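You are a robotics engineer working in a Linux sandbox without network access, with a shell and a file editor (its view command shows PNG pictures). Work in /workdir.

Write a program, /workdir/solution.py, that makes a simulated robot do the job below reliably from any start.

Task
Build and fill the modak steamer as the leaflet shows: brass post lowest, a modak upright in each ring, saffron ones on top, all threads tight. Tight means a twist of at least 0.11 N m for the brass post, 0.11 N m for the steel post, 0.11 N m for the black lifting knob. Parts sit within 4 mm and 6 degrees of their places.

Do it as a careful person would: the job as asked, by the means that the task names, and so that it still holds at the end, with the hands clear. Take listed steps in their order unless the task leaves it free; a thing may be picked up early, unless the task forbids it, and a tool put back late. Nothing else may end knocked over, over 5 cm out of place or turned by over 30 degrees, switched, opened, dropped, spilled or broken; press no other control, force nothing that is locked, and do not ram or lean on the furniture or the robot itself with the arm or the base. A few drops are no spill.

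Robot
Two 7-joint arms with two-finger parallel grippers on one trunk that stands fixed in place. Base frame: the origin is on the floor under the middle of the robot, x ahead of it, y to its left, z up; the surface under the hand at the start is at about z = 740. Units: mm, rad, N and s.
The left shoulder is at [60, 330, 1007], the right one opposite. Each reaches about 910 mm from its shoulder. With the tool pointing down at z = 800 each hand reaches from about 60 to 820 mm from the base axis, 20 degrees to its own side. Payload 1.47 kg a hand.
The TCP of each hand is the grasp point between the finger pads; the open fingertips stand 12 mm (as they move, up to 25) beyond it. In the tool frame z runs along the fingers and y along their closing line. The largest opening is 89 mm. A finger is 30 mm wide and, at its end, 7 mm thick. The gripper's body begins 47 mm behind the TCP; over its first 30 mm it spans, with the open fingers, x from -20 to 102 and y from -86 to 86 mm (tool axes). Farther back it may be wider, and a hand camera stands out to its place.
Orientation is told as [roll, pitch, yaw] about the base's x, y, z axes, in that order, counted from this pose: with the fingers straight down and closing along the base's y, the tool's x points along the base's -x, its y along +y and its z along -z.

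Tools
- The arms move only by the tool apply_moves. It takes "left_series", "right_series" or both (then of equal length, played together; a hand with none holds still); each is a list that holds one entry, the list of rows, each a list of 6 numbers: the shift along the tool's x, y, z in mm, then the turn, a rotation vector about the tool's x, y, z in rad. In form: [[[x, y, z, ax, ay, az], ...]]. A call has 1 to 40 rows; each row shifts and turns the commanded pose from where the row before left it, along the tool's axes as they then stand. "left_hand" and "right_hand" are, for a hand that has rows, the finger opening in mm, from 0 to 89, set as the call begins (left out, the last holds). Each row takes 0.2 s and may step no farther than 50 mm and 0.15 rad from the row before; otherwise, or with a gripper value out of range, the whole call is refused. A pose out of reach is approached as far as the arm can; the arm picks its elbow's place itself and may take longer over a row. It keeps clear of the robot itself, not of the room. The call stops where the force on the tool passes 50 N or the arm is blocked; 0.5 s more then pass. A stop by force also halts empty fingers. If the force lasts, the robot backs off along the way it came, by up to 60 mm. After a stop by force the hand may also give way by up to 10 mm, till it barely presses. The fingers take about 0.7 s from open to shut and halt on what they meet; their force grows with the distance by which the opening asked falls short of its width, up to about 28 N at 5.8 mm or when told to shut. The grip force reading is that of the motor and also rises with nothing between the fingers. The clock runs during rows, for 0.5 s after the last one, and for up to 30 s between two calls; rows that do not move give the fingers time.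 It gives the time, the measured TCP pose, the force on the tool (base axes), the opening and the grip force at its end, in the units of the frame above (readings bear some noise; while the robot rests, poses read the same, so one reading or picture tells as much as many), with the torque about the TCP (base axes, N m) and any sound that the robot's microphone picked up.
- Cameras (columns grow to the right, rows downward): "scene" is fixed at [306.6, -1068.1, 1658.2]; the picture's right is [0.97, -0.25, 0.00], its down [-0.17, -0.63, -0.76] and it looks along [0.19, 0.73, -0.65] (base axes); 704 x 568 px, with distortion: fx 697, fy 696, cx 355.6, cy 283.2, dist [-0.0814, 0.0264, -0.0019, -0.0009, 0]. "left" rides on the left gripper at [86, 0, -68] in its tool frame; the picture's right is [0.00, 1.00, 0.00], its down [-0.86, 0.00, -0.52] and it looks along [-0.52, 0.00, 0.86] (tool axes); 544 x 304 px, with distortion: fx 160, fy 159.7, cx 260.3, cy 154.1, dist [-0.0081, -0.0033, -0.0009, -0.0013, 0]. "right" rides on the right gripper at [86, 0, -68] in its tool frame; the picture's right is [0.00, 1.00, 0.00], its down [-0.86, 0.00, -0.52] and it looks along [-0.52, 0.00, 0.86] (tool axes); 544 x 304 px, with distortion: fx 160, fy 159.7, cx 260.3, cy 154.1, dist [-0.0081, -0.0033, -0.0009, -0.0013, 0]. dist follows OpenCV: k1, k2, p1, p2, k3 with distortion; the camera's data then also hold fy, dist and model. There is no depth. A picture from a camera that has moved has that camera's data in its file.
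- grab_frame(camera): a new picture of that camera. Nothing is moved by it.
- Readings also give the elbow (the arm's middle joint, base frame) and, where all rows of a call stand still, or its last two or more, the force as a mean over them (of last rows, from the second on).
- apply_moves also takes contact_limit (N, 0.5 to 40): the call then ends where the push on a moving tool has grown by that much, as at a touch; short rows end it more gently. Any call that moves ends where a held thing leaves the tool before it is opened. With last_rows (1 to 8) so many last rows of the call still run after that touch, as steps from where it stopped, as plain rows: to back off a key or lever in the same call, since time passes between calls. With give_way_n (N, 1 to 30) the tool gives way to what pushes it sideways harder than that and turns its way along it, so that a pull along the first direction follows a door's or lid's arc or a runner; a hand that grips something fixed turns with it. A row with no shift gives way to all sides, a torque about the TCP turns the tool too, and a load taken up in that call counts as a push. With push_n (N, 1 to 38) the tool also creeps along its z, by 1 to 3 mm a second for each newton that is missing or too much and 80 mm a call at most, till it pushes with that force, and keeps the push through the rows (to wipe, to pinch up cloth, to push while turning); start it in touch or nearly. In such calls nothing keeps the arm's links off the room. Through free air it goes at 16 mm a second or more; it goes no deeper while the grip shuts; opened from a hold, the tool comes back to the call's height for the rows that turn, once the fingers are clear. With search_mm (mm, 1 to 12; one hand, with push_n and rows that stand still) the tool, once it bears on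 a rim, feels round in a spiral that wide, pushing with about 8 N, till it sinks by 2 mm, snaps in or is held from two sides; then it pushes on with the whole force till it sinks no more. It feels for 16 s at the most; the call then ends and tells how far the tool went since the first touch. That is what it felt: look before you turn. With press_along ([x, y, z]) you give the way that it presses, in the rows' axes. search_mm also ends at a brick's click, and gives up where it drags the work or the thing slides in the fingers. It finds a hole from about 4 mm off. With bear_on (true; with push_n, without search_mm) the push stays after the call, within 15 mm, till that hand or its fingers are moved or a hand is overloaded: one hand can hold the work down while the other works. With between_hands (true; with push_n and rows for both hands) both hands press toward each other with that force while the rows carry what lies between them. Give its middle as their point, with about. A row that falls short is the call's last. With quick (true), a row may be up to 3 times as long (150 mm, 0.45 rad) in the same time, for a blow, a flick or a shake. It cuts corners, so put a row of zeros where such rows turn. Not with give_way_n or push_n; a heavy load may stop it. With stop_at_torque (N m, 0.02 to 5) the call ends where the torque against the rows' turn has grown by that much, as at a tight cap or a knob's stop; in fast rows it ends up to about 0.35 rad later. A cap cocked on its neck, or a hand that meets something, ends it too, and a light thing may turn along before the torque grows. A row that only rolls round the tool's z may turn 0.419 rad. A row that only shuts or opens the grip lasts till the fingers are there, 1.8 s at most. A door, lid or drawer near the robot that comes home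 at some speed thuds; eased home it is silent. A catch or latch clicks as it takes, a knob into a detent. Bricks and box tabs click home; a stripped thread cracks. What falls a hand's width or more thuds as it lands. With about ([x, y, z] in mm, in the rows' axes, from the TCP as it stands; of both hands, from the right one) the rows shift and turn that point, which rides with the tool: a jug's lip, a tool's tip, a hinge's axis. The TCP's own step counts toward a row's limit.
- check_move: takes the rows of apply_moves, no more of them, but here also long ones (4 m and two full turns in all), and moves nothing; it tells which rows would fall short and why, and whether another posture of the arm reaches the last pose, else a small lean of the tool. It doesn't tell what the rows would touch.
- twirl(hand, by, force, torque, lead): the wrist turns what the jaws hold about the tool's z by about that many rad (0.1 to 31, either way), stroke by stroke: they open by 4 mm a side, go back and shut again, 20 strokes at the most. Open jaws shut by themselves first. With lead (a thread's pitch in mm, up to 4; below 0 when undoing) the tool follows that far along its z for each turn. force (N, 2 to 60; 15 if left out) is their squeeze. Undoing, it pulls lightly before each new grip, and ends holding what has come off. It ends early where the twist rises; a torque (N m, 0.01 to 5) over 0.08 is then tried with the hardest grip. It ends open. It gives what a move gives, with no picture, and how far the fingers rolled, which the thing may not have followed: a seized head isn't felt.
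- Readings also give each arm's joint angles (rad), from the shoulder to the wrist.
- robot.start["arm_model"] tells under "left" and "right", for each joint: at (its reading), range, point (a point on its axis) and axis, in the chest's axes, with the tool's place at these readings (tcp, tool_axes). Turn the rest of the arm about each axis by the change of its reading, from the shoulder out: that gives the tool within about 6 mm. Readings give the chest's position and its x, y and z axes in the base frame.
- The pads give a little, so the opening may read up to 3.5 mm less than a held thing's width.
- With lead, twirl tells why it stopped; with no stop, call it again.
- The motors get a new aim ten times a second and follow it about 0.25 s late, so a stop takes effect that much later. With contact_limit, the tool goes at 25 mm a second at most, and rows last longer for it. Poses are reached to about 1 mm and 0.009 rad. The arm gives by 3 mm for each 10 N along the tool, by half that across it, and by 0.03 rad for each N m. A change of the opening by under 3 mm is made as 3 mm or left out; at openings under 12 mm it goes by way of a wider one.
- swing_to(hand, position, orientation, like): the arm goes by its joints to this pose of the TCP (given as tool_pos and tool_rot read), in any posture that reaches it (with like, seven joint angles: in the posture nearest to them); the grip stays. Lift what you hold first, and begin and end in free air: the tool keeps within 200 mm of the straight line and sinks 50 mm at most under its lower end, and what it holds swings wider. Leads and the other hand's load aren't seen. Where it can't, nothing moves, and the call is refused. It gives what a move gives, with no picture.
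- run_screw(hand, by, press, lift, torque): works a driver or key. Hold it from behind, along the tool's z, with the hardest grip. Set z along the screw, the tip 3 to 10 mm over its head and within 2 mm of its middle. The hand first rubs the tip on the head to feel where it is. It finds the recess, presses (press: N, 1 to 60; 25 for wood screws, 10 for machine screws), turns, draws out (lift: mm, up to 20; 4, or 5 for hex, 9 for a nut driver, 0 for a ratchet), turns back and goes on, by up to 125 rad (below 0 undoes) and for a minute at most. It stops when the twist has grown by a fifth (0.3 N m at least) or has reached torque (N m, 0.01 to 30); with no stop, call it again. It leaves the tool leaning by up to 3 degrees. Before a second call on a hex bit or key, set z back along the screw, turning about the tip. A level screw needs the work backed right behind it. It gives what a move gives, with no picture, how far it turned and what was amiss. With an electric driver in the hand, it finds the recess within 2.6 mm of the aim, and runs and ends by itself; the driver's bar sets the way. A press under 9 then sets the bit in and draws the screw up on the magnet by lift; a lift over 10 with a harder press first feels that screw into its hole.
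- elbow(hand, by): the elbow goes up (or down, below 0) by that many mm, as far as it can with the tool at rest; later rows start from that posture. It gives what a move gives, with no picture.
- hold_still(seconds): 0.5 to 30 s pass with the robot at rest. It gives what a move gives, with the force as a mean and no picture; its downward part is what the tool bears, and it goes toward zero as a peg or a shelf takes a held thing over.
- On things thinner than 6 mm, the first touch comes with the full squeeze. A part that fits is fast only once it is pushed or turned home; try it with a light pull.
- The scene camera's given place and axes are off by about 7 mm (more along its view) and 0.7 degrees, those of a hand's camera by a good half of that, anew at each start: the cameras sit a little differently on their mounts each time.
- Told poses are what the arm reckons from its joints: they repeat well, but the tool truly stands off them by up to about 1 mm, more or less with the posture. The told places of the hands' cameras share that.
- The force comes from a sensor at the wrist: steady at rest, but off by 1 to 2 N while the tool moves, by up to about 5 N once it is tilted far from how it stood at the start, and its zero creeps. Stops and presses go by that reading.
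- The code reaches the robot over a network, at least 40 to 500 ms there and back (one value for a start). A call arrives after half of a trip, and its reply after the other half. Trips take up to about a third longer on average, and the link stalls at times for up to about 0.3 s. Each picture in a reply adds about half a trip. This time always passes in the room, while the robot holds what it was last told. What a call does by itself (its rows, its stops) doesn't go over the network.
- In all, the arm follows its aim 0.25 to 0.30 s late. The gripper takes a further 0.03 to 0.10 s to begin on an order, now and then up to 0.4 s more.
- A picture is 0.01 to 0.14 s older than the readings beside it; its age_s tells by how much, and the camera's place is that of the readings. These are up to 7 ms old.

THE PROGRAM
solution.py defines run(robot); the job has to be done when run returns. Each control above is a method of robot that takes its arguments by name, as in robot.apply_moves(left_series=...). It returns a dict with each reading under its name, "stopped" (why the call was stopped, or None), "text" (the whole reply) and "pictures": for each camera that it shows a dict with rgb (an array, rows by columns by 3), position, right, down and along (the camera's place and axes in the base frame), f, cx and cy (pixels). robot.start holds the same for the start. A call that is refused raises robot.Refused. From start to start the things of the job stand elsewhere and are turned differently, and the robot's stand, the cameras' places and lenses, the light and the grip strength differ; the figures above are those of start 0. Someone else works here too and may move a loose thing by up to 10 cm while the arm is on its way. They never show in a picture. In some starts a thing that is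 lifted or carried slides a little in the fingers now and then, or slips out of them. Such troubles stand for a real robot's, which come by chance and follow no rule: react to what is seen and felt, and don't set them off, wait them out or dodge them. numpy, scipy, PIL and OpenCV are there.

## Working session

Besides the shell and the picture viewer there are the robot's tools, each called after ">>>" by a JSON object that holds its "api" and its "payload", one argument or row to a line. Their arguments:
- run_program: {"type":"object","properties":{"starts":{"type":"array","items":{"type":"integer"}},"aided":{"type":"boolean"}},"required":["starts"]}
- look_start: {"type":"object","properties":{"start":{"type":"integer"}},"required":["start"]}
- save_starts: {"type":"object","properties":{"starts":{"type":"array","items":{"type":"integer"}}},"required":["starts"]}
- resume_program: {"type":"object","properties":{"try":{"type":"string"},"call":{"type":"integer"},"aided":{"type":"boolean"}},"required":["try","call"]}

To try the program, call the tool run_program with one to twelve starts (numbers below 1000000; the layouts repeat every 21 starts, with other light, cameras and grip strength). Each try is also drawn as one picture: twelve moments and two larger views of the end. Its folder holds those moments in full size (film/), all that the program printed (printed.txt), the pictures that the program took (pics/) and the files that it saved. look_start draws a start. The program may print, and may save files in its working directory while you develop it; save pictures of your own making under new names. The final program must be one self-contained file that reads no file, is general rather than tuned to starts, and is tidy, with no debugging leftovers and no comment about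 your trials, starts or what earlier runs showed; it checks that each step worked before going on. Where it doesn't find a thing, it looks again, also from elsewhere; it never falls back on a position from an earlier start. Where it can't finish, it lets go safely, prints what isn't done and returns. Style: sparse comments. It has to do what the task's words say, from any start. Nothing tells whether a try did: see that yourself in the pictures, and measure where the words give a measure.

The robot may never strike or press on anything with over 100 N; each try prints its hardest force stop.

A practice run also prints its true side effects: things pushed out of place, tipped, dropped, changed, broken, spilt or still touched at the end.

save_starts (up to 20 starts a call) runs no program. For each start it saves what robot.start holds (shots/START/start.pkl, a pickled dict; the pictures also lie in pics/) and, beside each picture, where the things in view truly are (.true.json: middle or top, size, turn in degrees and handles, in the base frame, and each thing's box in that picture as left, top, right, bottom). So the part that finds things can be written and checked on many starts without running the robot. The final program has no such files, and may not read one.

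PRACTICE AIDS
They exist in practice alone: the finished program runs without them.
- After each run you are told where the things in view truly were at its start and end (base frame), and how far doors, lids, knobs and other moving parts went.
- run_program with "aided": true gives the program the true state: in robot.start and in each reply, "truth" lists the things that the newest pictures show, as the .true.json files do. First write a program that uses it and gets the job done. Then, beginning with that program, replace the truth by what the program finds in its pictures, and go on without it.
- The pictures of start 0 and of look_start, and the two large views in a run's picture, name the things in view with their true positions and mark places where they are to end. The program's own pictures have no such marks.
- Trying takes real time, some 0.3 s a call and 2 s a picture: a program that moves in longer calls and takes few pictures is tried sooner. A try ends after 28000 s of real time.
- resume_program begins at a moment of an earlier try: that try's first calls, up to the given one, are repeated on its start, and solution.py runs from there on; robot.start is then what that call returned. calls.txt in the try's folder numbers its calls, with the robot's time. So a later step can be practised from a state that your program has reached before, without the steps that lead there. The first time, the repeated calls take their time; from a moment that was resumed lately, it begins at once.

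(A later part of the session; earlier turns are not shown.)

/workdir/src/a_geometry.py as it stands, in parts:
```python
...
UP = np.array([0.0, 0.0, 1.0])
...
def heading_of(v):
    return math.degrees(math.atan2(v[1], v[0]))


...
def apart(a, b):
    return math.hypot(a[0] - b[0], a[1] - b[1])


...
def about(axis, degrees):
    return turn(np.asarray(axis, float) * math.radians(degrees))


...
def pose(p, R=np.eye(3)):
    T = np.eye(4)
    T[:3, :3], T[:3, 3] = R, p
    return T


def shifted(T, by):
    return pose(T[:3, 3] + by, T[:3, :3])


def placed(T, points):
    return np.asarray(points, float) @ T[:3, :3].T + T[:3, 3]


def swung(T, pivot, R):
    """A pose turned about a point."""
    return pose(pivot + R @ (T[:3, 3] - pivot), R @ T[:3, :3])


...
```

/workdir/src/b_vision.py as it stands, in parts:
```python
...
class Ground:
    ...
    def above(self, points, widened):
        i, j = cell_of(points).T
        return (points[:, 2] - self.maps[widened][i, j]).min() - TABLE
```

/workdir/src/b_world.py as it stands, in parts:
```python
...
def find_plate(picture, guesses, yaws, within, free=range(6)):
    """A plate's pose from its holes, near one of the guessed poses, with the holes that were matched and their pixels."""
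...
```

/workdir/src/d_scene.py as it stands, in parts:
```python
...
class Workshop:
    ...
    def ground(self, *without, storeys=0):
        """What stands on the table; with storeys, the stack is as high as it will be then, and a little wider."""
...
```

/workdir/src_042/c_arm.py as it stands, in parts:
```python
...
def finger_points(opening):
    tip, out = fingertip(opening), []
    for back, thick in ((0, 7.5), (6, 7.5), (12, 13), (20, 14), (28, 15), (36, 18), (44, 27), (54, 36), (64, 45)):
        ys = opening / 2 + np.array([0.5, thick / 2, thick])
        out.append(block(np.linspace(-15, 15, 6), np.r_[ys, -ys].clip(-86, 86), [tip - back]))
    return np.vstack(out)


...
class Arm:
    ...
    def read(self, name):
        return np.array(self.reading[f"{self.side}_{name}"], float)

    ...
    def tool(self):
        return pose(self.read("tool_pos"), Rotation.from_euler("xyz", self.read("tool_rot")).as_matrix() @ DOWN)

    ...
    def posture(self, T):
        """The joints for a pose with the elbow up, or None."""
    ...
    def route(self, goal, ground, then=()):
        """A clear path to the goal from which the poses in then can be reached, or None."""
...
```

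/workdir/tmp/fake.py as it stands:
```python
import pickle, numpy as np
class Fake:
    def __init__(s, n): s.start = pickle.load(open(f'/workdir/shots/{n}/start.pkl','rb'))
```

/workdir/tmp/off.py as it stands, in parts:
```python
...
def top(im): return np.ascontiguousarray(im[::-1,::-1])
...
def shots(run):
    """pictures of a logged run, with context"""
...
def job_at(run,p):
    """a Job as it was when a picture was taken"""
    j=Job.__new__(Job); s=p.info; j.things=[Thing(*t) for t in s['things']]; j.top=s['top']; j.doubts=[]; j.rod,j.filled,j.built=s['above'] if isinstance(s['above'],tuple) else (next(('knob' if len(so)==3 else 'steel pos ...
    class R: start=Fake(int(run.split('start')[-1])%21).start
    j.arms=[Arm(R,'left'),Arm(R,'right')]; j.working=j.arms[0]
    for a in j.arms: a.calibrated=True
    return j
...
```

View /workdir/tmp/o.png

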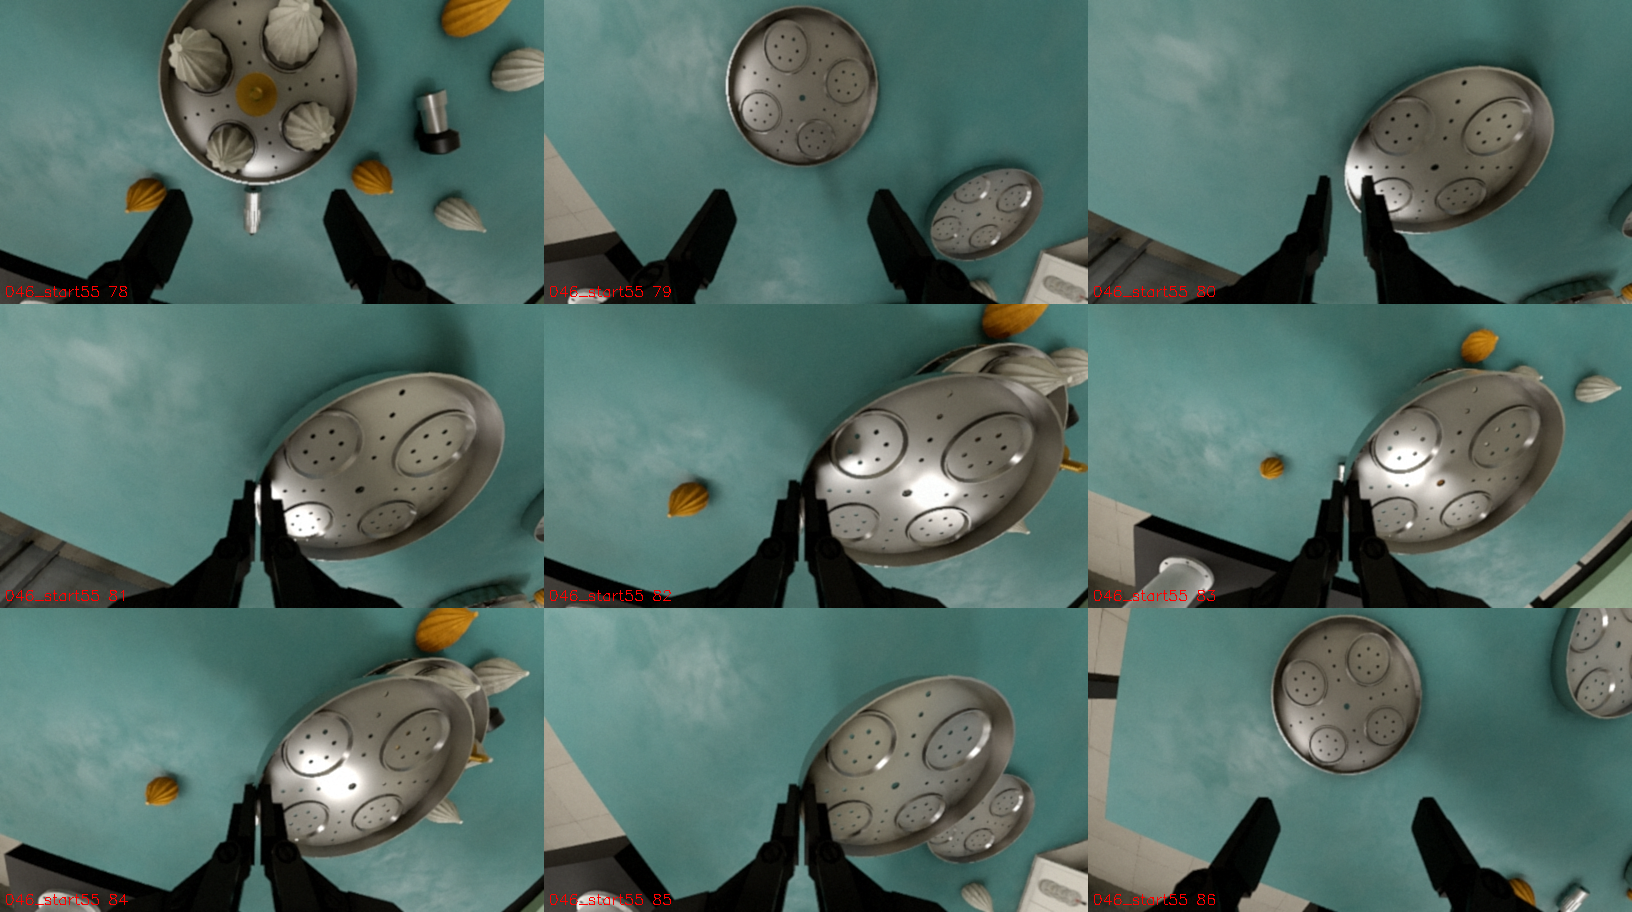

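```bash
cd /workdir; cat src/a_geometry.py; cat src/b_vision.py; cat tmp/off.py; sed -n 315,322p runs/046_start55/calls.txt | cut -c1-1500; ls runs/046_start55
```

```text
"""Builds and fills the modak steamer. Lengths are in mm, headings and tilts in degrees."""
import itertools
import math
from collections import Counter
from contextlib import suppress
from copy import copy
from dataclasses import dataclass, replace
from functools import cache, cached_property, partial

import cv2
import numpy as np
from scipy import ndimage
from scipy.optimize import least_squares, minimize
from scipy.spatial.transform import Rotation

TABLE = 740.0
UP = np.array([0.0, 0.0, 1.0])
DOWN = np.diag([-1.0, 1.0, -1.0])
CAMERA = np.array([86.0, 0.0, -68.0])


class Trouble(Exception):
    """A step did not work out."""


class Stuck(Trouble):
    """A step did not work out, and trying again would not help."""


# ---------------------------------------------------------------- geometry

def unit(v):
    return np.asarray(v, float) / np.linalg.norm(v)


def toward(degrees):
    return np.array([math.cos(math.radians(degrees)), math.sin(math.radians(degrees)), 0.0])


def heading_of(v):
    return math.degrees(math.atan2(v[1], v[0]))


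def wrapped(degrees, period=360.0):
    return (degrees + period / 2) % period - period / 2


def apart(a, b):
    return math.hypot(a[0] - b[0], a[1] - b[1])


def at_height(p, z):
    return np.array([p[0], p[1], z], float)


def turn(vector):
    return cv2.Rodrigues(np.asarray(vector, float))[0]


def turn_vector(R):
    return cv2.Rodrigues(np.ascontiguousarray(R))[0].ravel()


def about(axis, degrees):
    return turn(np.asarray(axis, float) * math.radians(degrees))


def attitude(yaw, pitch=0.0, roll=0.0):
    """Tool axes; the camera is on the side opposite to yaw, and pitch swings the fingers to that side."""
    return about(UP, yaw) @ about([0, 1, 0], pitch) @ about([1, 0, 0], roll) @ DOWN


def pose(p, R=np.eye(3)):
    T = np.eye(4)
    T[:3, :3], T[:3, 3] = R, p
    return T


def shifted(T, by):
    return pose(T[:3, 3] + by, T[:3, :3])


def placed(T, points):
    return np.asarray(points, float) @ T[:3, :3].T + T[:3, 3]


def swung(T, pivot, R):
    """A pose turned about a point."""
    return pose(pivot + R @ (T[:3, 3] - pivot), R @ T[:3, :3])


def spins(T, step=10):
    return [T @ pose([0, 0, 0], about(UP, a)) for a in range(0, 360, step)]


def swing_between(a, b):
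    """The rotation vector that takes one direction to another by the short way."""
    normal = np.cross(a, b)
    size = np.linalg.norm(normal)
    return normal / max(size, 1e-9) * math.atan2(size, a @ b)


def between(A, B, step=40.0, winding=0):
    """Poses from A to B: the tool's z swings the short way while the tool spins about it."""
    swing = swing_between(A[:3, 2], B[:3, 2])
    rest = (turn(swing) @ A[:3, :3]).T @ B[:3, :3]
    spin = math.atan2(rest[1, 0], rest[0, 0]) + 2 * math.pi * winding
    shift = B[:3, 3] - A[:3, 3]
    n = max(1, math.ceil(max(np.linalg.norm(shift) / step, (np.linalg.norm(swing) + abs(spin)) / 0.145)))
    return [pose(A[:3, 3] + f * shift, turn(f * swing) @ A[:3, :3] @ turn(f * spin * UP))
            for f in np.arange(1, n + 1) / n]


# ---------------------------------------------------------------- pictures

class Picture:
    """A hand camera's picture; its geometry follows the arm's latest estimate of the camera's mount."""

    def __init__(self, data, arm):
        self.rgb, self.arm, self.tool, self.load = data["rgb"], arm, arm.tool, arm.load
        self.opening = float(arm.read("grip_width"))
        self.told = pose(data["position"], np.array([data["right"], data["down"], data["along"]]).T)
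        self.focus, self.centre = np.array([data["f"], data["fy"]]), np.array([data["cx"], data["cy"]])
        self.dist = np.array(data["dist"], float)

    @property
    def frame(self):
        return self.told @ self.arm.mount

    def project(self, points, frame=None):
        frame = self.frame if frame is None else frame
        q = (np.asarray(points, float) - frame[:3, 3]) @ frame[:3, :3]
        x, y = (q[..., i] / np.maximum(q[..., 2], 0.3 * np.linalg.norm(q, axis=-1)) for i in (0, 1))
        k1, k2, p1, p2, k3 = self.dist
        r2 = x * x + y * y
        s = 1 + r2 * (k1 + r2 * (k2 + r2 * k3))
        return np.stack([x * s + 2 * p1 * x * y + p2 * (r2 + 2 * x * x),
                         y * s + 2 * p2 * x * y + p1 * (r2 + 2 * y * y)], -1) * self.focus + self.centre

    def on_plane(self, pixels, plane):
        """Where the pixels' rays meet the xy plane of a pose, in that pose's axes."""
        flat = cv2.undistortPoints(((pixels - self.centre) / self.focus).reshape(-1, 1, 2), np.eye(3), self.dist)
        frame = np.linalg.inv(plane) @ self.frame
        rays = np.c_[flat.reshape(-1, 2), np.ones(len(flat))] @ frame[:3, :3].T
        return (frame[:3, 3] - rays * frame[2, 3] / rays[:, 2:])[:, :2]

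    def sample(self, image, points):
        return cv2.remap(image, self.project(points).astype(np.float32), None, cv2.INTER_LINEAR)

    def outline(self, parts, grow=0):
        mask = np.zeros(self.rgb.shape[:2], np.uint8)
        for points in parts:
            cv2.fillConvexPoly(mask, cv2.convexHull(np.rint(self.project(points)).astype(np.int32)), 1)
        return cv2.dilate(mask, np.ones((2 * grow + 1, 2 * grow + 1))) > 0

    @cached_property
    def unblocked(self):
        """The pixels that the gripper and its load leave free."""
        fingers = finger_points(self.opening)
        parts = [fingers[side * fingers[:, 1] > 0] for side in (-1, 1)] + ([] if self.load is None else [self.load])
        mask = self.outline([placed(self.tool, points) for points in parts], 10)
        mask[245:] = True
        return ~mask

    @cached_property
    def grey(self):
        return np.log(self.rgb.astype(np.float32).mean(axis=2) + 10)

    @cached_property
    def tint(self):
        """How green-blue each pixel is."""
        r, g, b = cv2.split(cv2.GaussianBlur(self.rgb.astype(np.float32), (0, 0), 0.6))
        return (0.75 * g + 0.25 * b - r) / (g + r + 12)

    @cached_property
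    def cover(self):
        """From 0 on the green-blue table, even in shadow or glare, to 1 on anything else."""
        tint, g = self.tint, cv2.GaussianBlur(self.rgb[..., 1].astype(np.float32), (0, 0), 0.6)
        usual = np.median(tint[tint > 0.1]) if (tint > 0.1).any() else 0.2
        local = cv2.morphologyEx(cv2.GaussianBlur(tint, (0, 0), 2), cv2.MORPH_CLOSE, np.ones((45, 45)))
        local = np.clip(cv2.GaussianBlur(local, (0, 0), 5), 0.45 * usual, usual)
        black = (0.27 - g / np.median(g[tint >= min(usual, tint.max())])) / 0.12
        return np.clip(np.maximum((0.75 - tint / local) / 0.6, black), 0, 1).astype(np.float32)


CELL = 2.0
GRID = np.stack(np.meshgrid(np.arange(150, 1150, CELL), np.arange(-850, 950, CELL), indexing="ij"), -1)


def cell_of(points):
    return np.clip(np.rint((np.asarray(points)[..., :2] - GRID[0, 0]) / CELL), 0,
                   np.array(GRID.shape[:2]) - 1).astype(int)


def disc(radius):
    size = 2 * round(radius / CELL) + 1
    return cv2.getStructuringElement(cv2.MORPH_ELLIPSE, (size, size))


class Chart:
    """The table from above, each place taken from the picture that sees it most steeply."""

    def __init__(self, pictures, hidden=()):
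        points = np.dstack([GRID, np.full(GRID.shape[:2], TABLE + 12)])
        slope = np.full(GRID.shape[:2], 1.0)
        layers = np.zeros((*GRID.shape[:2], 4), np.float32)
        for picture in pictures:
            eye = picture.frame[:3, 3]
            reach = eye[2] - TABLE - 12
            (i0, j0), (i1, j1) = cell_of(eye - reach), cell_of(eye + reach)
            part = np.s_[i0:i1 + 1, j0:j1 + 1]
            free = (picture.unblocked & ~picture.outline(hidden, 3)).astype(np.float32)
            steep = np.linalg.norm(GRID[part] - eye[:2], axis=2) / reach
            better = (picture.sample(free, points[part]) > 0.99) & (steep < slope[part])
            slope[part][better] = steep[better]
            layers[part][better] = picture.sample(np.dstack([picture.rgb, picture.cover]), points[part])[better]
        self.seen, self.rgb, self.cover = slope < 1.0, layers[..., :3], layers[..., 3]


class Ground:
    """Heights over the table, widened by 2, 5, 10 and 50 mm."""

    def __init__(self, heights):
        self.heights = heights
        self.maps = {by: cv2.dilate(heights, disc(by)) for by in (2, 5, 10)}
        self.maps[50] = cv2.dilate(self.maps[10], np.ones((33, 33)))

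    @cached_property
    def room(self):
        """How far each cell is from anything that stands on the table."""
        return cv2.distanceTransform((self.heights == 0).astype(np.uint8), cv2.DIST_L2, 5) * CELL

    def above(self, points, widened):
        i, j = cell_of(points).T
        return (points[:, 2] - self.maps[widened][i, j]).min() - TABLE

import sys,time,glob,json,pickle,os
sys.path.insert(0,'/workdir/tmp')
from fake import Fake
for f in sorted(glob.glob('/workdir/src/*.py')): exec(compile(open(f).read(),f,'exec'))
np.set_printoptions(precision=2, suppress=True, linewidth=200)
CAMR=np.array([[0,1,0],[-0.856,0,-0.517],[-0.517,0,0.856]]).T
class FakeArm:
    def __init__(s,side): s.side=side; s.mount=np.eye(4); s.opening=89; s.tool=np.eye(4)
def load(f, arm, opening=89):
    d=json.load(open(f[:-4]+'.json')); d['rgb']=cv2.imread(f)[:,:,::-1].copy()
    R=np.array([d['right'],d['down'],d['along']]).T@CAMR.T
    arm.tool=pose(np.array(d['position'])-R@CAMERA,R); arm.opening=opening
    p=Picture(d,arm); p.name=f; return p
def load_run(run):
    arms={s:FakeArm(s) for s in('left','right')}
    return [load(f,arms[f.split('_')[-1][:-4]]) for f in sorted(glob.glob(run+'/pics/*.png')) if '/000_' not in f and 'scene' not in f], arms
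def truth(s):
    t=json.load(open(f'/workdir/shots/{s%21}/pics/000_scene.true.json'))
    return t if isinstance(t,list) else t.get('things',t)
def top(im): return np.ascontiguousarray(im[::-1,::-1])
def load_cal(run):
    ps,arms=load_run(run); m,log=pickle.load(open(run+'/log.pkl','rb'))
    for s in arms: arms[s].mount=m[s]
    return ps,arms,log
def surveys(ps): return [p for p in ps if p.told[2,3]>1010]
def shots(run):
    """pictures of a logged run, with context"""
    S=pickle.load(open(run+'/shots.pkl','rb')); fs=[f for f in sorted(glob.glob(run+'/pics/*.png'),key=lambda f:int(os.path.basename(f).split('_')[0])) if '/000_' not in f]
    assert len(fs)==len(S),(len(fs),len(S)); out=[]; last={s['side']:s['mount'] for s in S}
    for f,s in zip(fs,S):
        a=FakeArm(s['side']); a.mount=last[s['side']]; a.tool=s['tool']; a.load=s['load']; a.read=lambda n,s=s:s['opening']
        d=json.load(open(f[:-4]+'.json')); d['rgb']=cv2.imread(f)[:,:,::-1].copy()
        p=Picture(d,a); p.name=f; p.info=s; out.append(p)
    return out
def job_at(run,p):
    """a Job as it was when a picture was taken"""
    j=Job.__new__(Job); s=p.info; j.things=[Thing(*t) for t in s['things']]; j.top=s['top']; j.doubts=[]; j.rod,j.filled,j.built=s['above'] if isinstance(s['above'],tuple) else (next(('knob' if len(so)==3 else 'steel post' for so,at in s['above'] if apart(at,(0,0))<5),None),[int(np.argmin([apart(at,r) for r in RINGS])) for so,at in s['above'] if apart(at,(0,0))>5],[]); j.scenery=np.load(run+'/scenery.npz')['s']
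    class R: start=Fake(int(run.split('start')[-1])%21).start
    j.arms=[Arm(R,'left'),Arm(R,'right')]; j.working=j.arms[0]
    for a in j.arms: a.calibrated=True
    return j
def chart_view(j,ps,c,r=200,k=2):
    ch=Chart(ps,j.stack_parts()); th,rest=things_in(ch,j.scenery); (i0,j0),(i1,j1)=cell_of(np.array(c[:2])-r),cell_of(np.array(c[:2])+r)
    a=ch.rgb.clip(0,255).astype(np.uint8)[...,::-1].copy(); b=np.dstack([(ch.cover*200).astype(np.uint8)]*3); b[rest,2]=255; b[~ch.seen]=(90,0,0)
    return np.hstack([cv2.resize(top(x[i0:i1,j0:j1]),(400,400),interpolation=cv2.INTER_NEAREST) for x in(a,b)]),[(t.kind,t.at.round(),round(t.heading),t.lying) for t in th if apart(t.at,c)<r]
315 594.8 s apply_moves
316 596.6 s apply_moves
317 597.6 s apply_moves
318 597.7 s grab_frame
319 604.5 s apply_moves
320 604.6 s grab_frame
321 606.6 s apply_moves
322 606.7 s grab_frame
calls.txt
film
film.png
log.txt
pics
printed.txt
scenery.npz
shots.pkl
solution.py
```

```bash
cd /workdir; cat src/b_world.py; cat src/b_xholds.py
```

```text
# ---------------------------------------------------------------- parts

# Each solid is a list of convex pieces, each a list of (radius, height) turned about the z axis.
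POST = [[(11, 0), (11, 60)], [(2.5, 60), (2.5, 72)]]
KNOB = [[(11, 0), (11, 15)], [(9, 15), (9, 43)], [(9, 43), (15, 48), (15, 63), (11, 67)]]
MODAK = [[(15.5, 0), (18, 5), (18.8, 12), (17.2, 19), (13, 26), (6.5, 34)], [(6.5, 34), (2.5, 41), (2.3, 43)]]
PLATE = [[(76, 0), (78, 15)]]
BASE = [[(80, 0), (83, 24)], [(15, 0), (15, 32)], [(2.5, 32), (2.5, 46)]]
SOLIDS = {"brass post": POST, "steel post": POST, "knob": KNOB, "white modak": MODAK, "saffron modak": MODAK,
          "plate": PLATE, "base": BASE}
RODS = ("brass post", "steel post", "knob")
ORDER = [kind for rod, colour in zip(RODS, ("white", "white", "saffron")) for kind in ["plate", rod] + 4 * [f"{colour} modak"]]
FLOOR = 1.6
BOSS = TABLE + 32
STOREY = 60 + FLOOR
RINGS = np.array([50 * toward(a) for a in range(0, 360, 90)])
HOLES = np.array([r * toward(a) for a in range(45, 360, 90) for r in (28, 42, 56, 68)]
                 + [ring + 11 * toward(a) for ring in RINGS for a in range(0, 360, 60)]) + FLOOR * UP


def surface(solid, T, around=32):
    circle = np.array([toward(a) for a in np.arange(around) * 360 / around])
    return [placed(T, np.vstack([r * circle + z * UP for r, z in piece])) for piece in solid]


@dataclass(eq=False)
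class Thing:
    """A loose thing. On its side, its top points to heading and is raised by prop; else lean is a turn off the vertical."""
    kind: str
    at: np.ndarray
    heading: float = 0.0
    lying: bool = False
    level: float = TABLE
    prop: float = 0.0
    lean: tuple = (0.0, 0.0, 0.0)

    @property
    def solid(self):
        return SOLIDS.get(self.kind, MODAK)

    @property
    def radius(self):
        return 38 if self.lying and self.kind in RODS else max(r for piece in self.solid for r, _ in piece) + 2

    @property
    def frame(self):
        """The pose of the middle of its foot, with z along its axis."""
        if not self.lying:
            return pose(at_height(self.at, self.level), turn(self.lean) @ about(UP, self.heading))
        lift = abs(self.prop) / 2
        rise, middle, height = ((0, 36, 11 + lift) if self.solid is POST else (5, 34, 14 + lift) if self.solid is KNOB
                                else (-31, 13, 19.5))
        R = about(UP, self.heading) @ about([0, 1, 0], 90 - rise - self.prop)
        return pose(at_height(self.at, self.level + height) - middle * R[:, 2], R)

    @property
    def frames(self):
        """The poses in which it may be put down here."""
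        return [self.frame] if self.lying else spins(self.frame, 30)

    @property
    def parts(self):
        return surface(self.solid, self.frame)

    def put_down(self, at, heading):
        """The same thing elsewhere on the table, standing or lying as it does."""
        return Thing(self.kind, at, heading, self.lying, prop=self.prop * (self.solid is MODAK))


def hull_cells(points):
    return cv2.convexHull(cell_of(points)[:, ::-1].astype(np.int32).copy())


def raise_to(heights, points):
    patch = np.zeros(heights.shape, np.uint8)
    cv2.fillConvexPoly(patch, hull_cells(points), 1)
    np.maximum(heights, np.float32(points[:, 2].max() - TABLE), out=heights, where=patch > 0)


# ---------------------------------------------------------------- finding things

LEVEL = (0, 1, 5)  # how a level plate is free to move: along x and y, and about z


def things_in(chart, scenery):
    """The things that a chart shows whole, and the cells of all else that is not bare table."""
    gaps, _ = ndimage.label(chart.seen & (chart.cover < 0.5))
    sizes = np.bincount(gaps.ravel(), minlength=2)
    sizes[0] = 0
    bare = gaps == sizes.argmax()
    mask = ndimage.binary_opening(chart.seen & ~bare, np.ones((2, 2)))
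    light = np.median(chart.rgb[bare], axis=0) if bare.any() else np.ones(3)
    red, blue = chart.rgb[..., 0], chart.rgb[..., 2]
    yellow, black = red - blue > 0.35 * (red + blue) + 4, chart.rgb.max(axis=2) < 0.38 * light[1]
    depth = cv2.distanceTransform(mask.astype(np.uint8), cv2.DIST_L2, cv2.DIST_MASK_PRECISE) * CELL
    peaks = np.argwhere((depth > 17.2) & (depth == cv2.dilate(depth, disc(14))))
    things = []
    for i, j in sorted(peaks, key=lambda cell: -depth[tuple(cell)]):
        r = depth[i, j]
        if not mask[i, j] or 25 < r < 68 or r > 96:
            continue
        n = int(r / CELL) + 8
        part = np.s_[max(i - n, 0):i + n + 1, max(j - n, 0):j + n + 1]
        away = np.linalg.norm(GRID[part] - GRID[i, j], axis=2)
        inside, ring = away < r + 5, (away > r + 5) & (away < r + 10)
        taken = np.where(chart.seen[part], mask[part], scenery[part])
        if chart.seen[part][inside].mean() < (0.94 if r < 60 else 1) or taken[ring].mean() > 0.27:
            continue
        own = inside & mask[part]
        if r > 60:
            kind = "base" if math.sqrt(own.sum() / math.pi) * CELL > 80.3 else "plate"
        elif black[part][away < r - 3].mean() < 0.3:
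            kind = "saffron modak" if yellow[part][own].mean() > 0.4 else "white modak"
        else:
            continue
        things.append(Thing(kind, GRID[part][own].mean(axis=0)))
        mask[part][inside] = False
    bulk = cv2.dilate(cv2.morphologyEx(mask.astype(np.uint8), cv2.MORPH_OPEN, disc(26)), disc(2))
    blobs, _ = ndimage.label(mask & (bulk == 0), np.ones((3, 3)))
    border, beside = (cv2.dilate(cells.astype(np.uint8), np.ones((3, 3))) > 0 for cells in (~chart.seen, bulk))
    for label, part in enumerate(ndimage.find_objects(blobs), 1):
        own = blobs[part] == label
        points, cut = GRID[part][own], border[part][own].sum() * CELL
        area = len(points) * CELL ** 2
        spread, axes = np.linalg.eigh(np.cov(points.T, bias=True))
        width, length = np.sqrt(12 * spread.clip(0))
        if area > 4000 or (cut or beside[part][own].any()) and not (cut < 32 and 54 < length < 80 and 16 < width < 32):
            continue
        mask[part][own] = False
        if area < 220 or depth[part][own].max() < 5:
            continue
        odd = area > 2600 or length > 95 or width < 15 or depth[part][own].max() < 7
        kind = ("other" if odd else "brass post" if yellow[part][own].mean() > 0.4
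                else "knob" if black[part][own].sum() * CELL ** 2 > 260 else "steel post")
        things.append(Thing(kind, points.mean(axis=0), heading_of(axes[:, 1]), length > 45 and kind in RODS))
    return things, mask


def fit_outline(picture, thing, hidden):
    """The thing moved to where its outline agrees best with the picture, and the share that still disagrees."""
    pixels = picture.project(np.vstack(thing.parts))
    low = np.clip(pixels.min(axis=0) - 14, 0, np.array(picture.rgb.shape[1::-1]) - 2).astype(int)
    high = np.clip(pixels.max(axis=0) + 14, low + 2, picture.rgb.shape[1::-1]).astype(int)
    box = np.s_[low[1]:high[1], low[0]:high[0]]
    cover, free = picture.cover[box], (picture.unblocked & ~picture.outline(hidden, 3))[box]

    def varied(x):
        return replace(thing, at=thing.at + 2 * x[:2], heading=thing.heading + 4 * x[2:].sum())

    def drawn(x):
        fine = np.zeros(4 * np.array(cover.shape), np.uint8)
        for points in varied(x).parts:
            corners = np.rint(16 * (4 * (picture.project(points) - low) + 1.5)).astype(np.int32)
            cv2.fillConvexPoly(fine, cv2.convexHull(corners), 255, shift=4)
        coarse = cv2.resize(fine, cover.shape[::-1], interpolation=cv2.INTER_AREA)
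        return cv2.GaussianBlur(coarse.astype(np.float32) / 255, (0, 0), 0.8)

    x = np.zeros(3 if thing.lying else 2)
    for size in (1.0, 0.4):
        simplex = np.vstack([x, x + size * np.eye(len(x))])
        x = minimize(lambda x: ((drawn(x) - cover)[free] ** 2).sum(), x, method="Nelder-Mead",
                     options={"initial_simplex": simplex, "xatol": 0.02, "fatol": 0.05}).x
    shape = drawn(x)
    near = free & (cv2.dilate(shape, np.ones((11, 11))) > 0.5)
    shown = shape[free].sum()
    return varied(x), ((shape - cover)[near] ** 2).sum() / shown if shown > 0.5 * shape.sum() else 1.0


def sharpest(clarity, within):
    """The level offset at which a measure is greatest."""
    best = max(itertools.product(np.arange(-within, within + 1, 1.5), repeat=2), key=clarity)
    return max((np.add(best, step) for step in itertools.product(np.arange(-1, 1.1, 0.25), repeat=2)), key=clarity)


def find_rim(picture, at):
    """The middle of a base, from the step in colour at its rim; its shiny wall may pass for table in an outline."""
    circle = np.array([toward(a) for a in range(0, 360, 2)])
    rims = at_height(at, TABLE + 24) + np.array([79.7 * circle, 82.7 * circle])
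    free = cv2.erode(picture.unblocked.astype(np.float32), np.ones((3, 3)), borderValue=0)

    def step(offset):
        inside, outside = picture.sample(picture.tint, rims + [*offset, 0])
        return ((outside - inside).clip(-0.03, 0.1) * picture.sample(free, rims + [*offset, 0]).min(axis=0)).sum()

    return at + sharpest(step, 15)


def find_pleats(picture, foot, within):
    """How far an upright modak stands from the foot point, by its twelve pleats; None if it shows none."""
    heights, angles = np.linspace(16, 37, 12), np.arange(0, 360, 3)
    radii = np.interp(heights, (14, 21, 28, 36, 43), (18.8, 17.2, 13, 6.5, 2.5))
    circle = np.array([toward(a) for a in angles])
    skin = foot + radii[:, None, None] * circle + heights[:, None, None] * UP
    normals = circle - np.gradient(radii, heights)[:, None, None] * UP
    facing = normals @ unit(picture.frame[:3, 3] - foot - 25 * UP) / np.linalg.norm(normals, axis=2)
    weights, wave = np.clip(facing - 0.2, 0, 0.4), np.exp(12j * np.radians(angles))

    def smooth(values, size):
        return ndimage.uniform_filter1d(values, size, mode="wrap")

    def clarity(offset):
        seen = picture.sample(picture.grey, skin + [*offset, 0])
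        ripple = seen - smooth(seen, 10)
        ripple /= np.sqrt(smooth(ripple ** 2, 10) + 0.02 ** 2)
        return np.abs(smooth((weights * ripple).sum(axis=0) * wave, 30)).sum() / weights.sum()

    best = sharpest(clarity, within)
    return best if clarity(best) > 0.3 else None


def unevenness(picture, modak):
    """How far the brightness departs from an even slope over what should be a lying modak's flat underside."""
    spots = np.array([r * toward(a) for a in range(0, 360, 15) for r in (3, 6, 9, 12, 14)])
    seen, basis = picture.sample(picture.grey, placed(modak.frame, spots)[None])[0], spots + UP
    return (seen - basis @ np.linalg.lstsq(basis, seen, rcond=None)[0]).std()


def find_stray(pictures, kind, plate, others):
    """The pose on a plate in which a thing's outline follows the edges in the pictures best, and how well it does."""
    middle, level = plate[:2, 3], plate[2, 3] + FLOOR
    places = np.stack(np.mgrid[-100:101, -100:101], -1) + middle
    points = np.dstack([places, np.full(places.shape[:2], level + 13)])
    taken = np.linalg.norm(places - middle, axis=2) > (82 if kind in RODS else 66)
    for part in others:
        centre = part.mean(axis=0)
        taken |= np.linalg.norm(places - centre[:2], axis=2) < max(apart(p, centre) for p in part) + 9

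    def slope(image):
        along_x, along_y = np.gradient(cv2.GaussianBlur(image, (0, 0), 1.0))
        return along_x + 1j * along_y

    def matched(image, pattern):
        return cv2.filter2D(image, -1, pattern, borderType=cv2.BORDER_CONSTANT)

    views = []
    for picture in pictures:
        free = picture.sample((picture.unblocked & ~picture.outline(others, 2)).astype(np.float32), points)
        edges, spots = slope(picture.sample(picture.grey, points)), dark_spots(picture)
        holes = np.zeros(picture.grey.shape, np.float32)
        for pixel in picture.project(placed(plate, HOLES)):
            if np.linalg.norm(spots - pixel, axis=1).min(initial=9) < 1.3:
                cv2.circle(holes, np.rint(pixel).astype(int).tolist(), 2, 1.0, -1)
        views.append((picture.frame[:3, 3], free * edges ** 2 / (np.abs(edges) ** 2 + 0.025 ** 2),
                      picture.sample(holes, points)))

    def best_near(guess, within):
        score = 0.0
        for eye, edges, holes in views:
            shape = np.zeros((111, 111), np.float32)
            for part in guess.parts:
                cast = (eye + (part - eye) * (level + 13 - eye[2]) / (part[:, 2:] - eye[2]))[:, :2] - guess.at + 55
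                cv2.fillConvexPoly(shape, cv2.convexHull(np.rint(16 * cast[:, ::-1]).astype(np.int32)), 1.0, shift=4)
            rim = slope(shape)
            rim = rim ** 2 / (np.abs(rim) + 1e-6) / np.abs(rim).sum()
            score += (matched(edges.real, rim.real) + matched(edges.imag, rim.imag)
                      - 12 * matched(holes, shape) / shape.sum()) / len(views)
        score[taken | (np.linalg.norm(places - guess.at, axis=2) > within)] = -1
        cell = np.unravel_index(score.argmax(), score.shape)
        return replace(guess, at=places[cell]), score[cell]

    poses = [(True, heading, prop) for heading in range(0, 360, 15) for prop in ((0, 16, -16) if kind in RODS else (0, 28))]
    guesses = [Thing(kind, middle + 50 * toward(a)[:2], heading, lying, level, prop)
               for a in range(0, 360, 90) for lying, heading, prop in poses + [(False, 0, 0)] * (kind not in RODS)]
    leads = sorted((best_near(guess, 60) for guess in guesses), key=lambda c: -c[1])[:6]
    return max((best_near(replace(lead, heading=lead.heading + more), 6) for lead, _ in leads for more in (-6, 0, 6)),
               key=lambda c: c[1])


def dark_spots(picture):
    grey = np.log(picture.rgb[..., 0].astype(np.float32) + 12)
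    dip = cv2.GaussianBlur(grey, (0, 0), 2.4) - cv2.GaussianBlur(grey, (0, 0), 1.0)
    soft = cv2.GaussianBlur(grey, (0, 0), 1.3)
    xx, yy, xy = (cv2.Sobel(soft, -1, *order) for order in ((2, 0), (0, 2), (1, 1)))
    hollow = (xx + yy) / 2 - np.hypot((xx - yy) / 2, xy)
    v, u = np.nonzero(((hollow == ndimage.maximum_filter(hollow, 5)) & (hollow > 0.035))[2:-2, 2:-2])
    u, v = u + 2, v + 2

    def peak(before, after):
        return np.clip((after - before) / np.maximum(2 * (2 * dip[v, u] - after - before), 1e-6), -1, 1)

    return np.c_[u + peak(dip[v, u - 1], dip[v, u + 1]), v + peak(dip[v - 1, u], dip[v + 1, u])]


def nudged(T, x):
    """A pose shifted by x[:3] and turned by x[3:] hundredths of a radian, in its own axes."""
    return T @ pose(x[:3], turn(np.asarray(x[3:6]) / 100))


def find_plate(picture, guesses, yaws, within, free=range(6)):
    """A plate's pose from its holes, near one of the guessed poses, with the holes that were matched and their pixels."""
    spots, best = dark_spots(picture), (0, None)
    if len(spots) < 8:
        return None
    bins = int(2 * within / 1.2) + 2
    for guess in guesses:
        flat = picture.on_plane(spots, shifted(guess, FLOOR * guess[:3, 2]))
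        flat = flat[np.linalg.norm(flat, axis=1) < 70 + within]
        for yaw in yaws:
            votes = (flat[:, None] - (HOLES @ about(UP, yaw).T)[:, :2]).reshape(-1, 2)
            i, j = ((votes[np.abs(votes).max(axis=1) < within] + within) / 1.2).astype(int).T
            tally = np.bincount(i * bins + j, minlength=bins * bins).reshape(bins, bins)
            tally = tally[1:, 1:] + tally[:-1, 1:] + tally[1:, :-1] + tally[:-1, :-1]
            if tally.max() > best[0]:
                offset = (np.array(np.unravel_index(tally.argmax(), tally.shape)) + 1) * 1.2 - within
                best = tally.max(), guess @ pose([*offset, 0], about(UP, yaw))
    T, axes = best[1], np.eye(6)[list(free)]
    for tolerance in (3.0, 2.0, 1.2, 1.0) if best[0] >= 7 else ():
        gaps = np.linalg.norm(picture.project(placed(T, HOLES))[:, None] - spots, axis=2)
        hit = gaps.min(axis=1) < tolerance
        if hit.sum() < 9:
            break
        holes, pixels = HOLES[hit], spots[gaps.argmin(axis=1)[hit]]
        T = nudged(T, least_squares(lambda x: (picture.project(placed(nudged(T, x @ axes), holes)) - pixels).ravel(),
                                    np.zeros(len(axes)), loss="soft_l1", f_scale=0.3).x @ axes)
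    else:
        return (T, holes, pixels) if best[0] >= 7 else None
    return None


def askew(at, highest):
    """Poses that a plate may have taken on where it came down."""
    leans = [np.eye(3)] + [about(toward(a), tilt) for tilt, step in ((12, 45), (24, 30), (36, 30)) for a in range(0, 360, step)]
    return [pose(at_height(at, z), R) for z in np.arange(TABLE, highest, 12) for R in leans]


def solve_mount(sightings, plate):
    """The camera's offset from its told place, from views of one level plate; also the mean miss in pixels."""
    def misses(x):
        T = nudged(plate, [x[6], x[7], x[8], 0, 0, x[9]])
        return np.concatenate([(picture.project(placed(T, holes), nudged(picture.told, x)) - pixels).ravel()
                               for picture, holes, pixels in sightings] + [x[:3] / 20, x[3:6] / 2, 6 * x[8:9]])

    fit = least_squares(misses, np.zeros(10), loss="soft_l1", f_scale=0.5)
    return nudged(np.eye(4), fit.x), np.abs(fit.fun).mean()


def still_there(picture, thing):
    """Whether a plate's holes are in place, or something fills the outline; a shiny rod mirrors the table in much of it."""
    if thing.solid is PLATE:
        found = find_plate(picture, [thing.frame], [0], 6, LEVEL)
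        return bool(found) and len(found[1]) >= 12
    inside = picture.outline(thing.parts) & picture.unblocked
    return inside.sum() < 80 or picture.cover[inside].mean() > (0.27 if thing.kind in RODS else 0.72)


# ---------------------------------------------------------------- ways to hold things

@dataclass(eq=False)
class Hold:
    """The tool's pose in a thing's frame, the thing's width there, and the room the fingers leave when open."""
    thing: Thing
    grip: np.ndarray
    width: float
    room: float
    rough: bool = False

    @property
    def soft(self):
        return self.thing.solid is MODAK

    @property
    def opening(self):
        return min(89.0, self.width + self.room)

    @property
    def parting(self):
        return self.width + 7.5 if self.soft and not self.thing.lying else self.opening

    def release(self, F):
        """The pose in which to let the thing go so that it ends in the frame F: a fallen modak rights itself from a tilt."""
        if self.soft and self.thing.lying and F[2, 2] > 0.9:
            return swung(F, placed(F, [16.5, 0, 0]), about(F[:3, 1], 31))
        return F

    @property
    def load(self):
        """Points all through the thing, in the tool's axes."""
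        pieces = surface(self.thing.solid, np.linalg.inv(self.grip))
        return np.vstack([f * p + (1 - f) * p.mean(axis=0) for p in pieces for f in np.linspace(0, 1, 6)])


def pinch(point, low, yaw, pitch, width):
    """The tool pose whose pads are centred on a point while their lowest corner is at the height low."""
    t, h, tip = math.radians(abs(pitch)), point[2] - low, fingertip(width)
    middle = (min(h / max(math.tan(t), 1e-6), 30 / math.cos(t) - h * math.tan(t)) - h * math.tan(t)) / 2
    ahead = (15 * math.cos(t) - tip * math.sin(t) - middle) * np.sign(pitch)
    return pose(at_height(point, low + 15 * math.sin(t) + tip * math.cos(t)) - ahead * toward(yaw), attitude(yaw, pitch))


def holds(thing, most=50):
    """The ways to hold a thing with the tool tilted by no more than most, the best first."""
    F, heading, level = replace(thing, lean=(0, 0, 0)).frame, thing.heading, thing.level

    def hold(T, width, room, rough=False):
        return Hold(thing, np.linalg.inv(F) @ T, width, room, rough)

    if thing.solid is PLATE:
        for pitch, roll, spoke, side in sorted(
                itertools.product((0, 9, -9, 18, -18, 27), (0, 7, 14), (45, 30, 60), (90, -90)),
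                key=lambda c: abs(c[0]) + 1.3 * c[1] + abs(c[2] - 45) / 3):
            rim = placed(F, 76.7 * toward(spoke) + 12 * UP)
            T = pinch(rim, level + 6, heading + spoke + side, pitch, 3)
            yield hold(swung(T, rim, about(toward(heading + spoke + 90), roll)), 3.2, 17)
        return
    pitches = [p for p in (0, 8, 15, -8, 22, -15, 29, -22, 36, -29, 42, -36, 48, -42) if abs(p) <= most]
    if thing.solid is MODAK:
        belly, cramped = placed(F, 12 * UP), level > TABLE
        pitches, asides = (pitches[:4], (0, 5, -5, 10, -10)) if cramped else (pitches, (0,))
        if not thing.lying:
            for aside, pitch in itertools.product(asides, pitches):
                yield hold(shifted(pinch(belly, level + 4.8, heading, pitch, 38), aside * toward(heading)), 38, 10 if cramped else 15)
            return
        skin = np.array([point for piece in thing.parts for point in piece if point[2] > level + 9]) - belly
        for skew, roll, room, aside, pitch, side in itertools.product(
                (0, 20, -20, 40, -40, 65, -65, 90), (0,) if cramped else (0, 14, -14), (17, 12) if cramped else (15,),
                asides, pitches, (0, 180)):
            R = attitude(heading + side + skew, pitch, roll)
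            across = skin @ R[:, 1]
            middle = belly + (across.min() + across.max()) / 2 * R[:, 1] + aside * toward(heading + side + skew)
            yield hold(pose(middle - (fingertip(38) - (4.5 if cramped else 8)) * R[:, 2], R), np.ptp(across) + 0.4, room,
                       rough=cramped or skew != 0 or roll != 0)
        return
    width, length = (22, 72) if thing.solid is POST else (30, 67)
    if not thing.lying:
        z, low = (45, 28) if thing.solid is POST else (56, 40)
        for pitch in pitches:
            yield hold(pinch(F[:3, 3] + z * UP, level + low, heading, pitch, width), width, 15)
        return
    z = 37 if thing.solid is POST else 55
    for pitch, side in itertools.product(pitches, (0, 180)):
        yield hold(pinch(placed(F, z * UP), level + 2.5, heading + side, pitch, width), width, 17, level > TABLE)
    for pitch, side in itertools.product(pitches, (90, -90)):
        yield hold(pinch(placed(F, length / 2 * UP), level + 2.5, heading + side, pitch, length), length, 22, level > TABLE)
    # Taken askew or near an end, a rod shifts as the fingers shut: good enough to lay it down somewhere better.
    spots = ((35, 22), (12, 22), (50, 22)) if thing.solid is POST else ((53, 30), (10, 22))
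    for (z, width), skew, pitch, side in itertools.product(spots, (0, 15, -15, 30, -30), pitches, (0, 180)):
        T = pinch(placed(F, z * UP), level + 2.5, heading + side + skew, pitch, width)
        yield hold(T, width, 12 + 0.7 * abs(skew), rough=True)


def handy(thing):
    """The holds from which a thing can be put in its place, or stood up if it lies."""
    return [hold for hold in holds(thing, 50 if thing.lying else 16)
            if not hold.rough and (hold.release(np.eye(4)) @ hold.grip)[2, 2] < -0.65]
```

```bash
cd /workdir; cat > tmp/r55.py <<'E'
exec(open('/workdir/tmp/off.py').read())
run='/workdir/runs/046_start55'; ps=shots(run); p=ps[80]; p2=ps[81]; j=job_at(run,p2); j.bumps=[]
arm=j.arms[0]; T0=p.tool
q=arm.posture(T0)[0]
arm.reading=dict(arm.reading); arm.reading['left_joint angles']=q; arm.aim=T0; arm.opening=0.; arm.load=p2.load
g=j.ground()
path=arm.route(p2.tool,g)
print(len(path), j.rod, j.filled, j.top[:3,3])
for T in path:
    L=placed(T,arm.load); c=L.mean(0)
    print(T[:3,3], round(heading_of(T[:3,1])), 'plate',c,'low %.0f'%L[:,2].min(),'d %.0f'%apart(c,j.top[:3,3]), 'above %.0f'%g.above(L,10), 'fing %.0f'%g.above(placed(T,finger_points(0.)),10))
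print(len(arm.load))
E
python3 tmp/r55.py
```

```text
28 brass post [3, 0, 2, 1] [594.75 133.15 772.  ]
[479.9  665.6  826.97] -40 plate [538.63 616.76 801.91] low 792 d 487 above 52 fing 62
[479.9  665.6  856.73] -40 plate [538.63 616.76 831.68] low 822 d 487 above 82 fing 92
[479.9 665.6 886.5] -40 plate [538.63 616.76 861.44] low 852 d 487 above 112 fing 121
[479.9 665.6 886.5] -40 plate [538.63 616.76 861.44] low 852 d 487 above 112 fing 121
[482.55 635.99 886.5 ] -42 plate [540.41 585.91 861.87] low 853 d 456 above 113 fing 121
[485.19 606.38 886.5 ] -43 plate [542.15 555.08 862.26] low 853 d 425 above 113 fing 121
[487.84 576.77 886.5 ] -44 plate [543.86 524.29 862.62] low 853 d 394 above 113 fing 121
[490.49 547.16 886.5 ] -46 plate [545.54 493.51 862.94] low 852 d 364 above 112 fing 121
[493.14 517.55 886.5 ] -47 plate [547.19 462.77 863.23] low 852 d 333 above 112 fing 121
[495.78 487.94 886.5 ] -48 plate [548.8  432.06 863.48] low 851 d 302 above 111 fing 120
[498.43 458.33 886.5 ] -50 plate [550.39 401.37 863.7 ] low 851 d 272 above 111 fing 120
[501.08 428.72 886.5 ] -51 plate [551.95 370.72 863.88] low 850 d 241 above 110 fing 120
[503.73 399.11 886.5 ] -52 plate [553.48 340.09 864.02] low 849 d 211 above 109 fing 120
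[506.37 369.49 886.5 ] -54 plate [554.99 309.5  864.12] low 848 d 181 above 108 fing 120
[509.02 339.88 886.5 ] -55 plate [556.47 278.95 864.19] low 847 d 151 above 48 fing 120
[511.67 310.27 886.5 ] -56 plate [557.94 248.42 864.21] low 847 d 121 above 38 fing 120
[514.32 280.66 886.5 ] -58 plate [559.38 217.93 864.2 ] low 846 d 92 above 21 fing 119
[516.96 251.05 886.5 ] -59 plate [560.8  187.48 864.15] low 845 d 64 above 11 fing 119
[519.61 221.44 886.5 ] -60 plate [562.21 157.06 864.06] low 844 d 40 above 15 fing 117
[522.26 191.83 886.5 ] -61 plate [563.6  126.68 863.94] low 843 d 32 above 20 fing 72
[524.91 162.22 886.5 ] -63 plate [564.97  96.33 863.77] low 842 d 47 above 21 fing 52
[527.55 132.61 886.5 ] -64 plate [566.34  66.03 863.57] low 841 d 73 above 21 fing 45
[530.2 103.  886.5] -65 plate [567.69  35.76 863.33] low 839 d 101 above 48 fing 55
[530.2 103.  886.5] -65 plate [567.69  35.76 863.33] low 839 d 101 above 48 fing 55
[530.2 103.  866.5] -65 plate [567.69  35.76 843.33] low 819 d 101 above 28 fing 35
[530.2 103.  846.5] -65 plate [567.69  35.76 823.33] low 799 d 101 above 8 fing 15
[530.2 103.  846.5] -65 plate [567.69  35.76 823.33] low 799 d 101 above 8 fing 15
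[530.2 103.  846.5] -65 plate [567.69  35.76 823.33] low 799 d 101 above 8 fing 15
384
```

```bash
cd /workdir; cat > tmp/r55b.py <<'E'
exec(open('/workdir/tmp/off.py').read())
run='/workdir/runs/046_start55'; ps=shots(run)
def inhand(p,G):
    T,tips=p.tool@G, placed(p.tool,[0,0,19])
    guesses=[shifted(swung(T,tips,about(p.tool[:3,0],a)@about(p.tool[:3,1],b)),-d*UP) for a in range(-28,29,4) for b in (-15,-10,-5,0,5,10,15) for d in (0,5)]
    f=find_plate(p,guesses,[y+q for y in range(-9,10,3) for q in (0,90)],14)
    return f and (len(f[1]),np.linalg.inv(p.tool)@f[0])
G=np.linalg.inv(ps[80].tool)@pose([538.46,616.88,764.65],about(UP,94.4))
for i in (80,81,82,83,84):
    n,H=inhand(ps[i],G); print(i+1,n,H[:3,3],H[:3,2])
E
python3 tmp/r55b.py; grep -h "< plate_in_hand" runs/04[26]_start*/log.txt runs/03*_start*/log.txt | sed 's/.*\]\[//; s/\]//' | python3 -c "
import sys,numpy as np
v=np.array([[float(x) for x in l.split()][:2] for l in sys.stdin]); t=np.hypot(*v.T); print(len(t), np.percentile(t,[50,75,90,95,99,100]).round(1), np.sort(t)[-25:].round(1))"
```

```text
81 39 [ 0.73 76.3  32.25] [-0.    0.02 -1.  ]
82 38 [ 0.95 76.72 28.91] [ 0.02 -0.05 -1.  ]
83 38 [ 1.11 74.9  40.33] [ 0.01  0.1  -0.99]
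84 37 [ 0.6  74.87 41.08] [ 0.02  0.11 -0.99]
85 39 [-0.05 75.57 41.98] [ 0.02  0.12 -0.99]
356 [ 2.3  2.9  3.7  4.8  8.3 14.9] [ 4.1  4.2  4.3  4.6  4.7  4.7  4.7  4.8  4.9  4.9  5.   5.1  5.2  5.6
  6.2  7.   7.1  7.1  7.2  7.3  8.   8.6  9.4 14.6 14.9]
```

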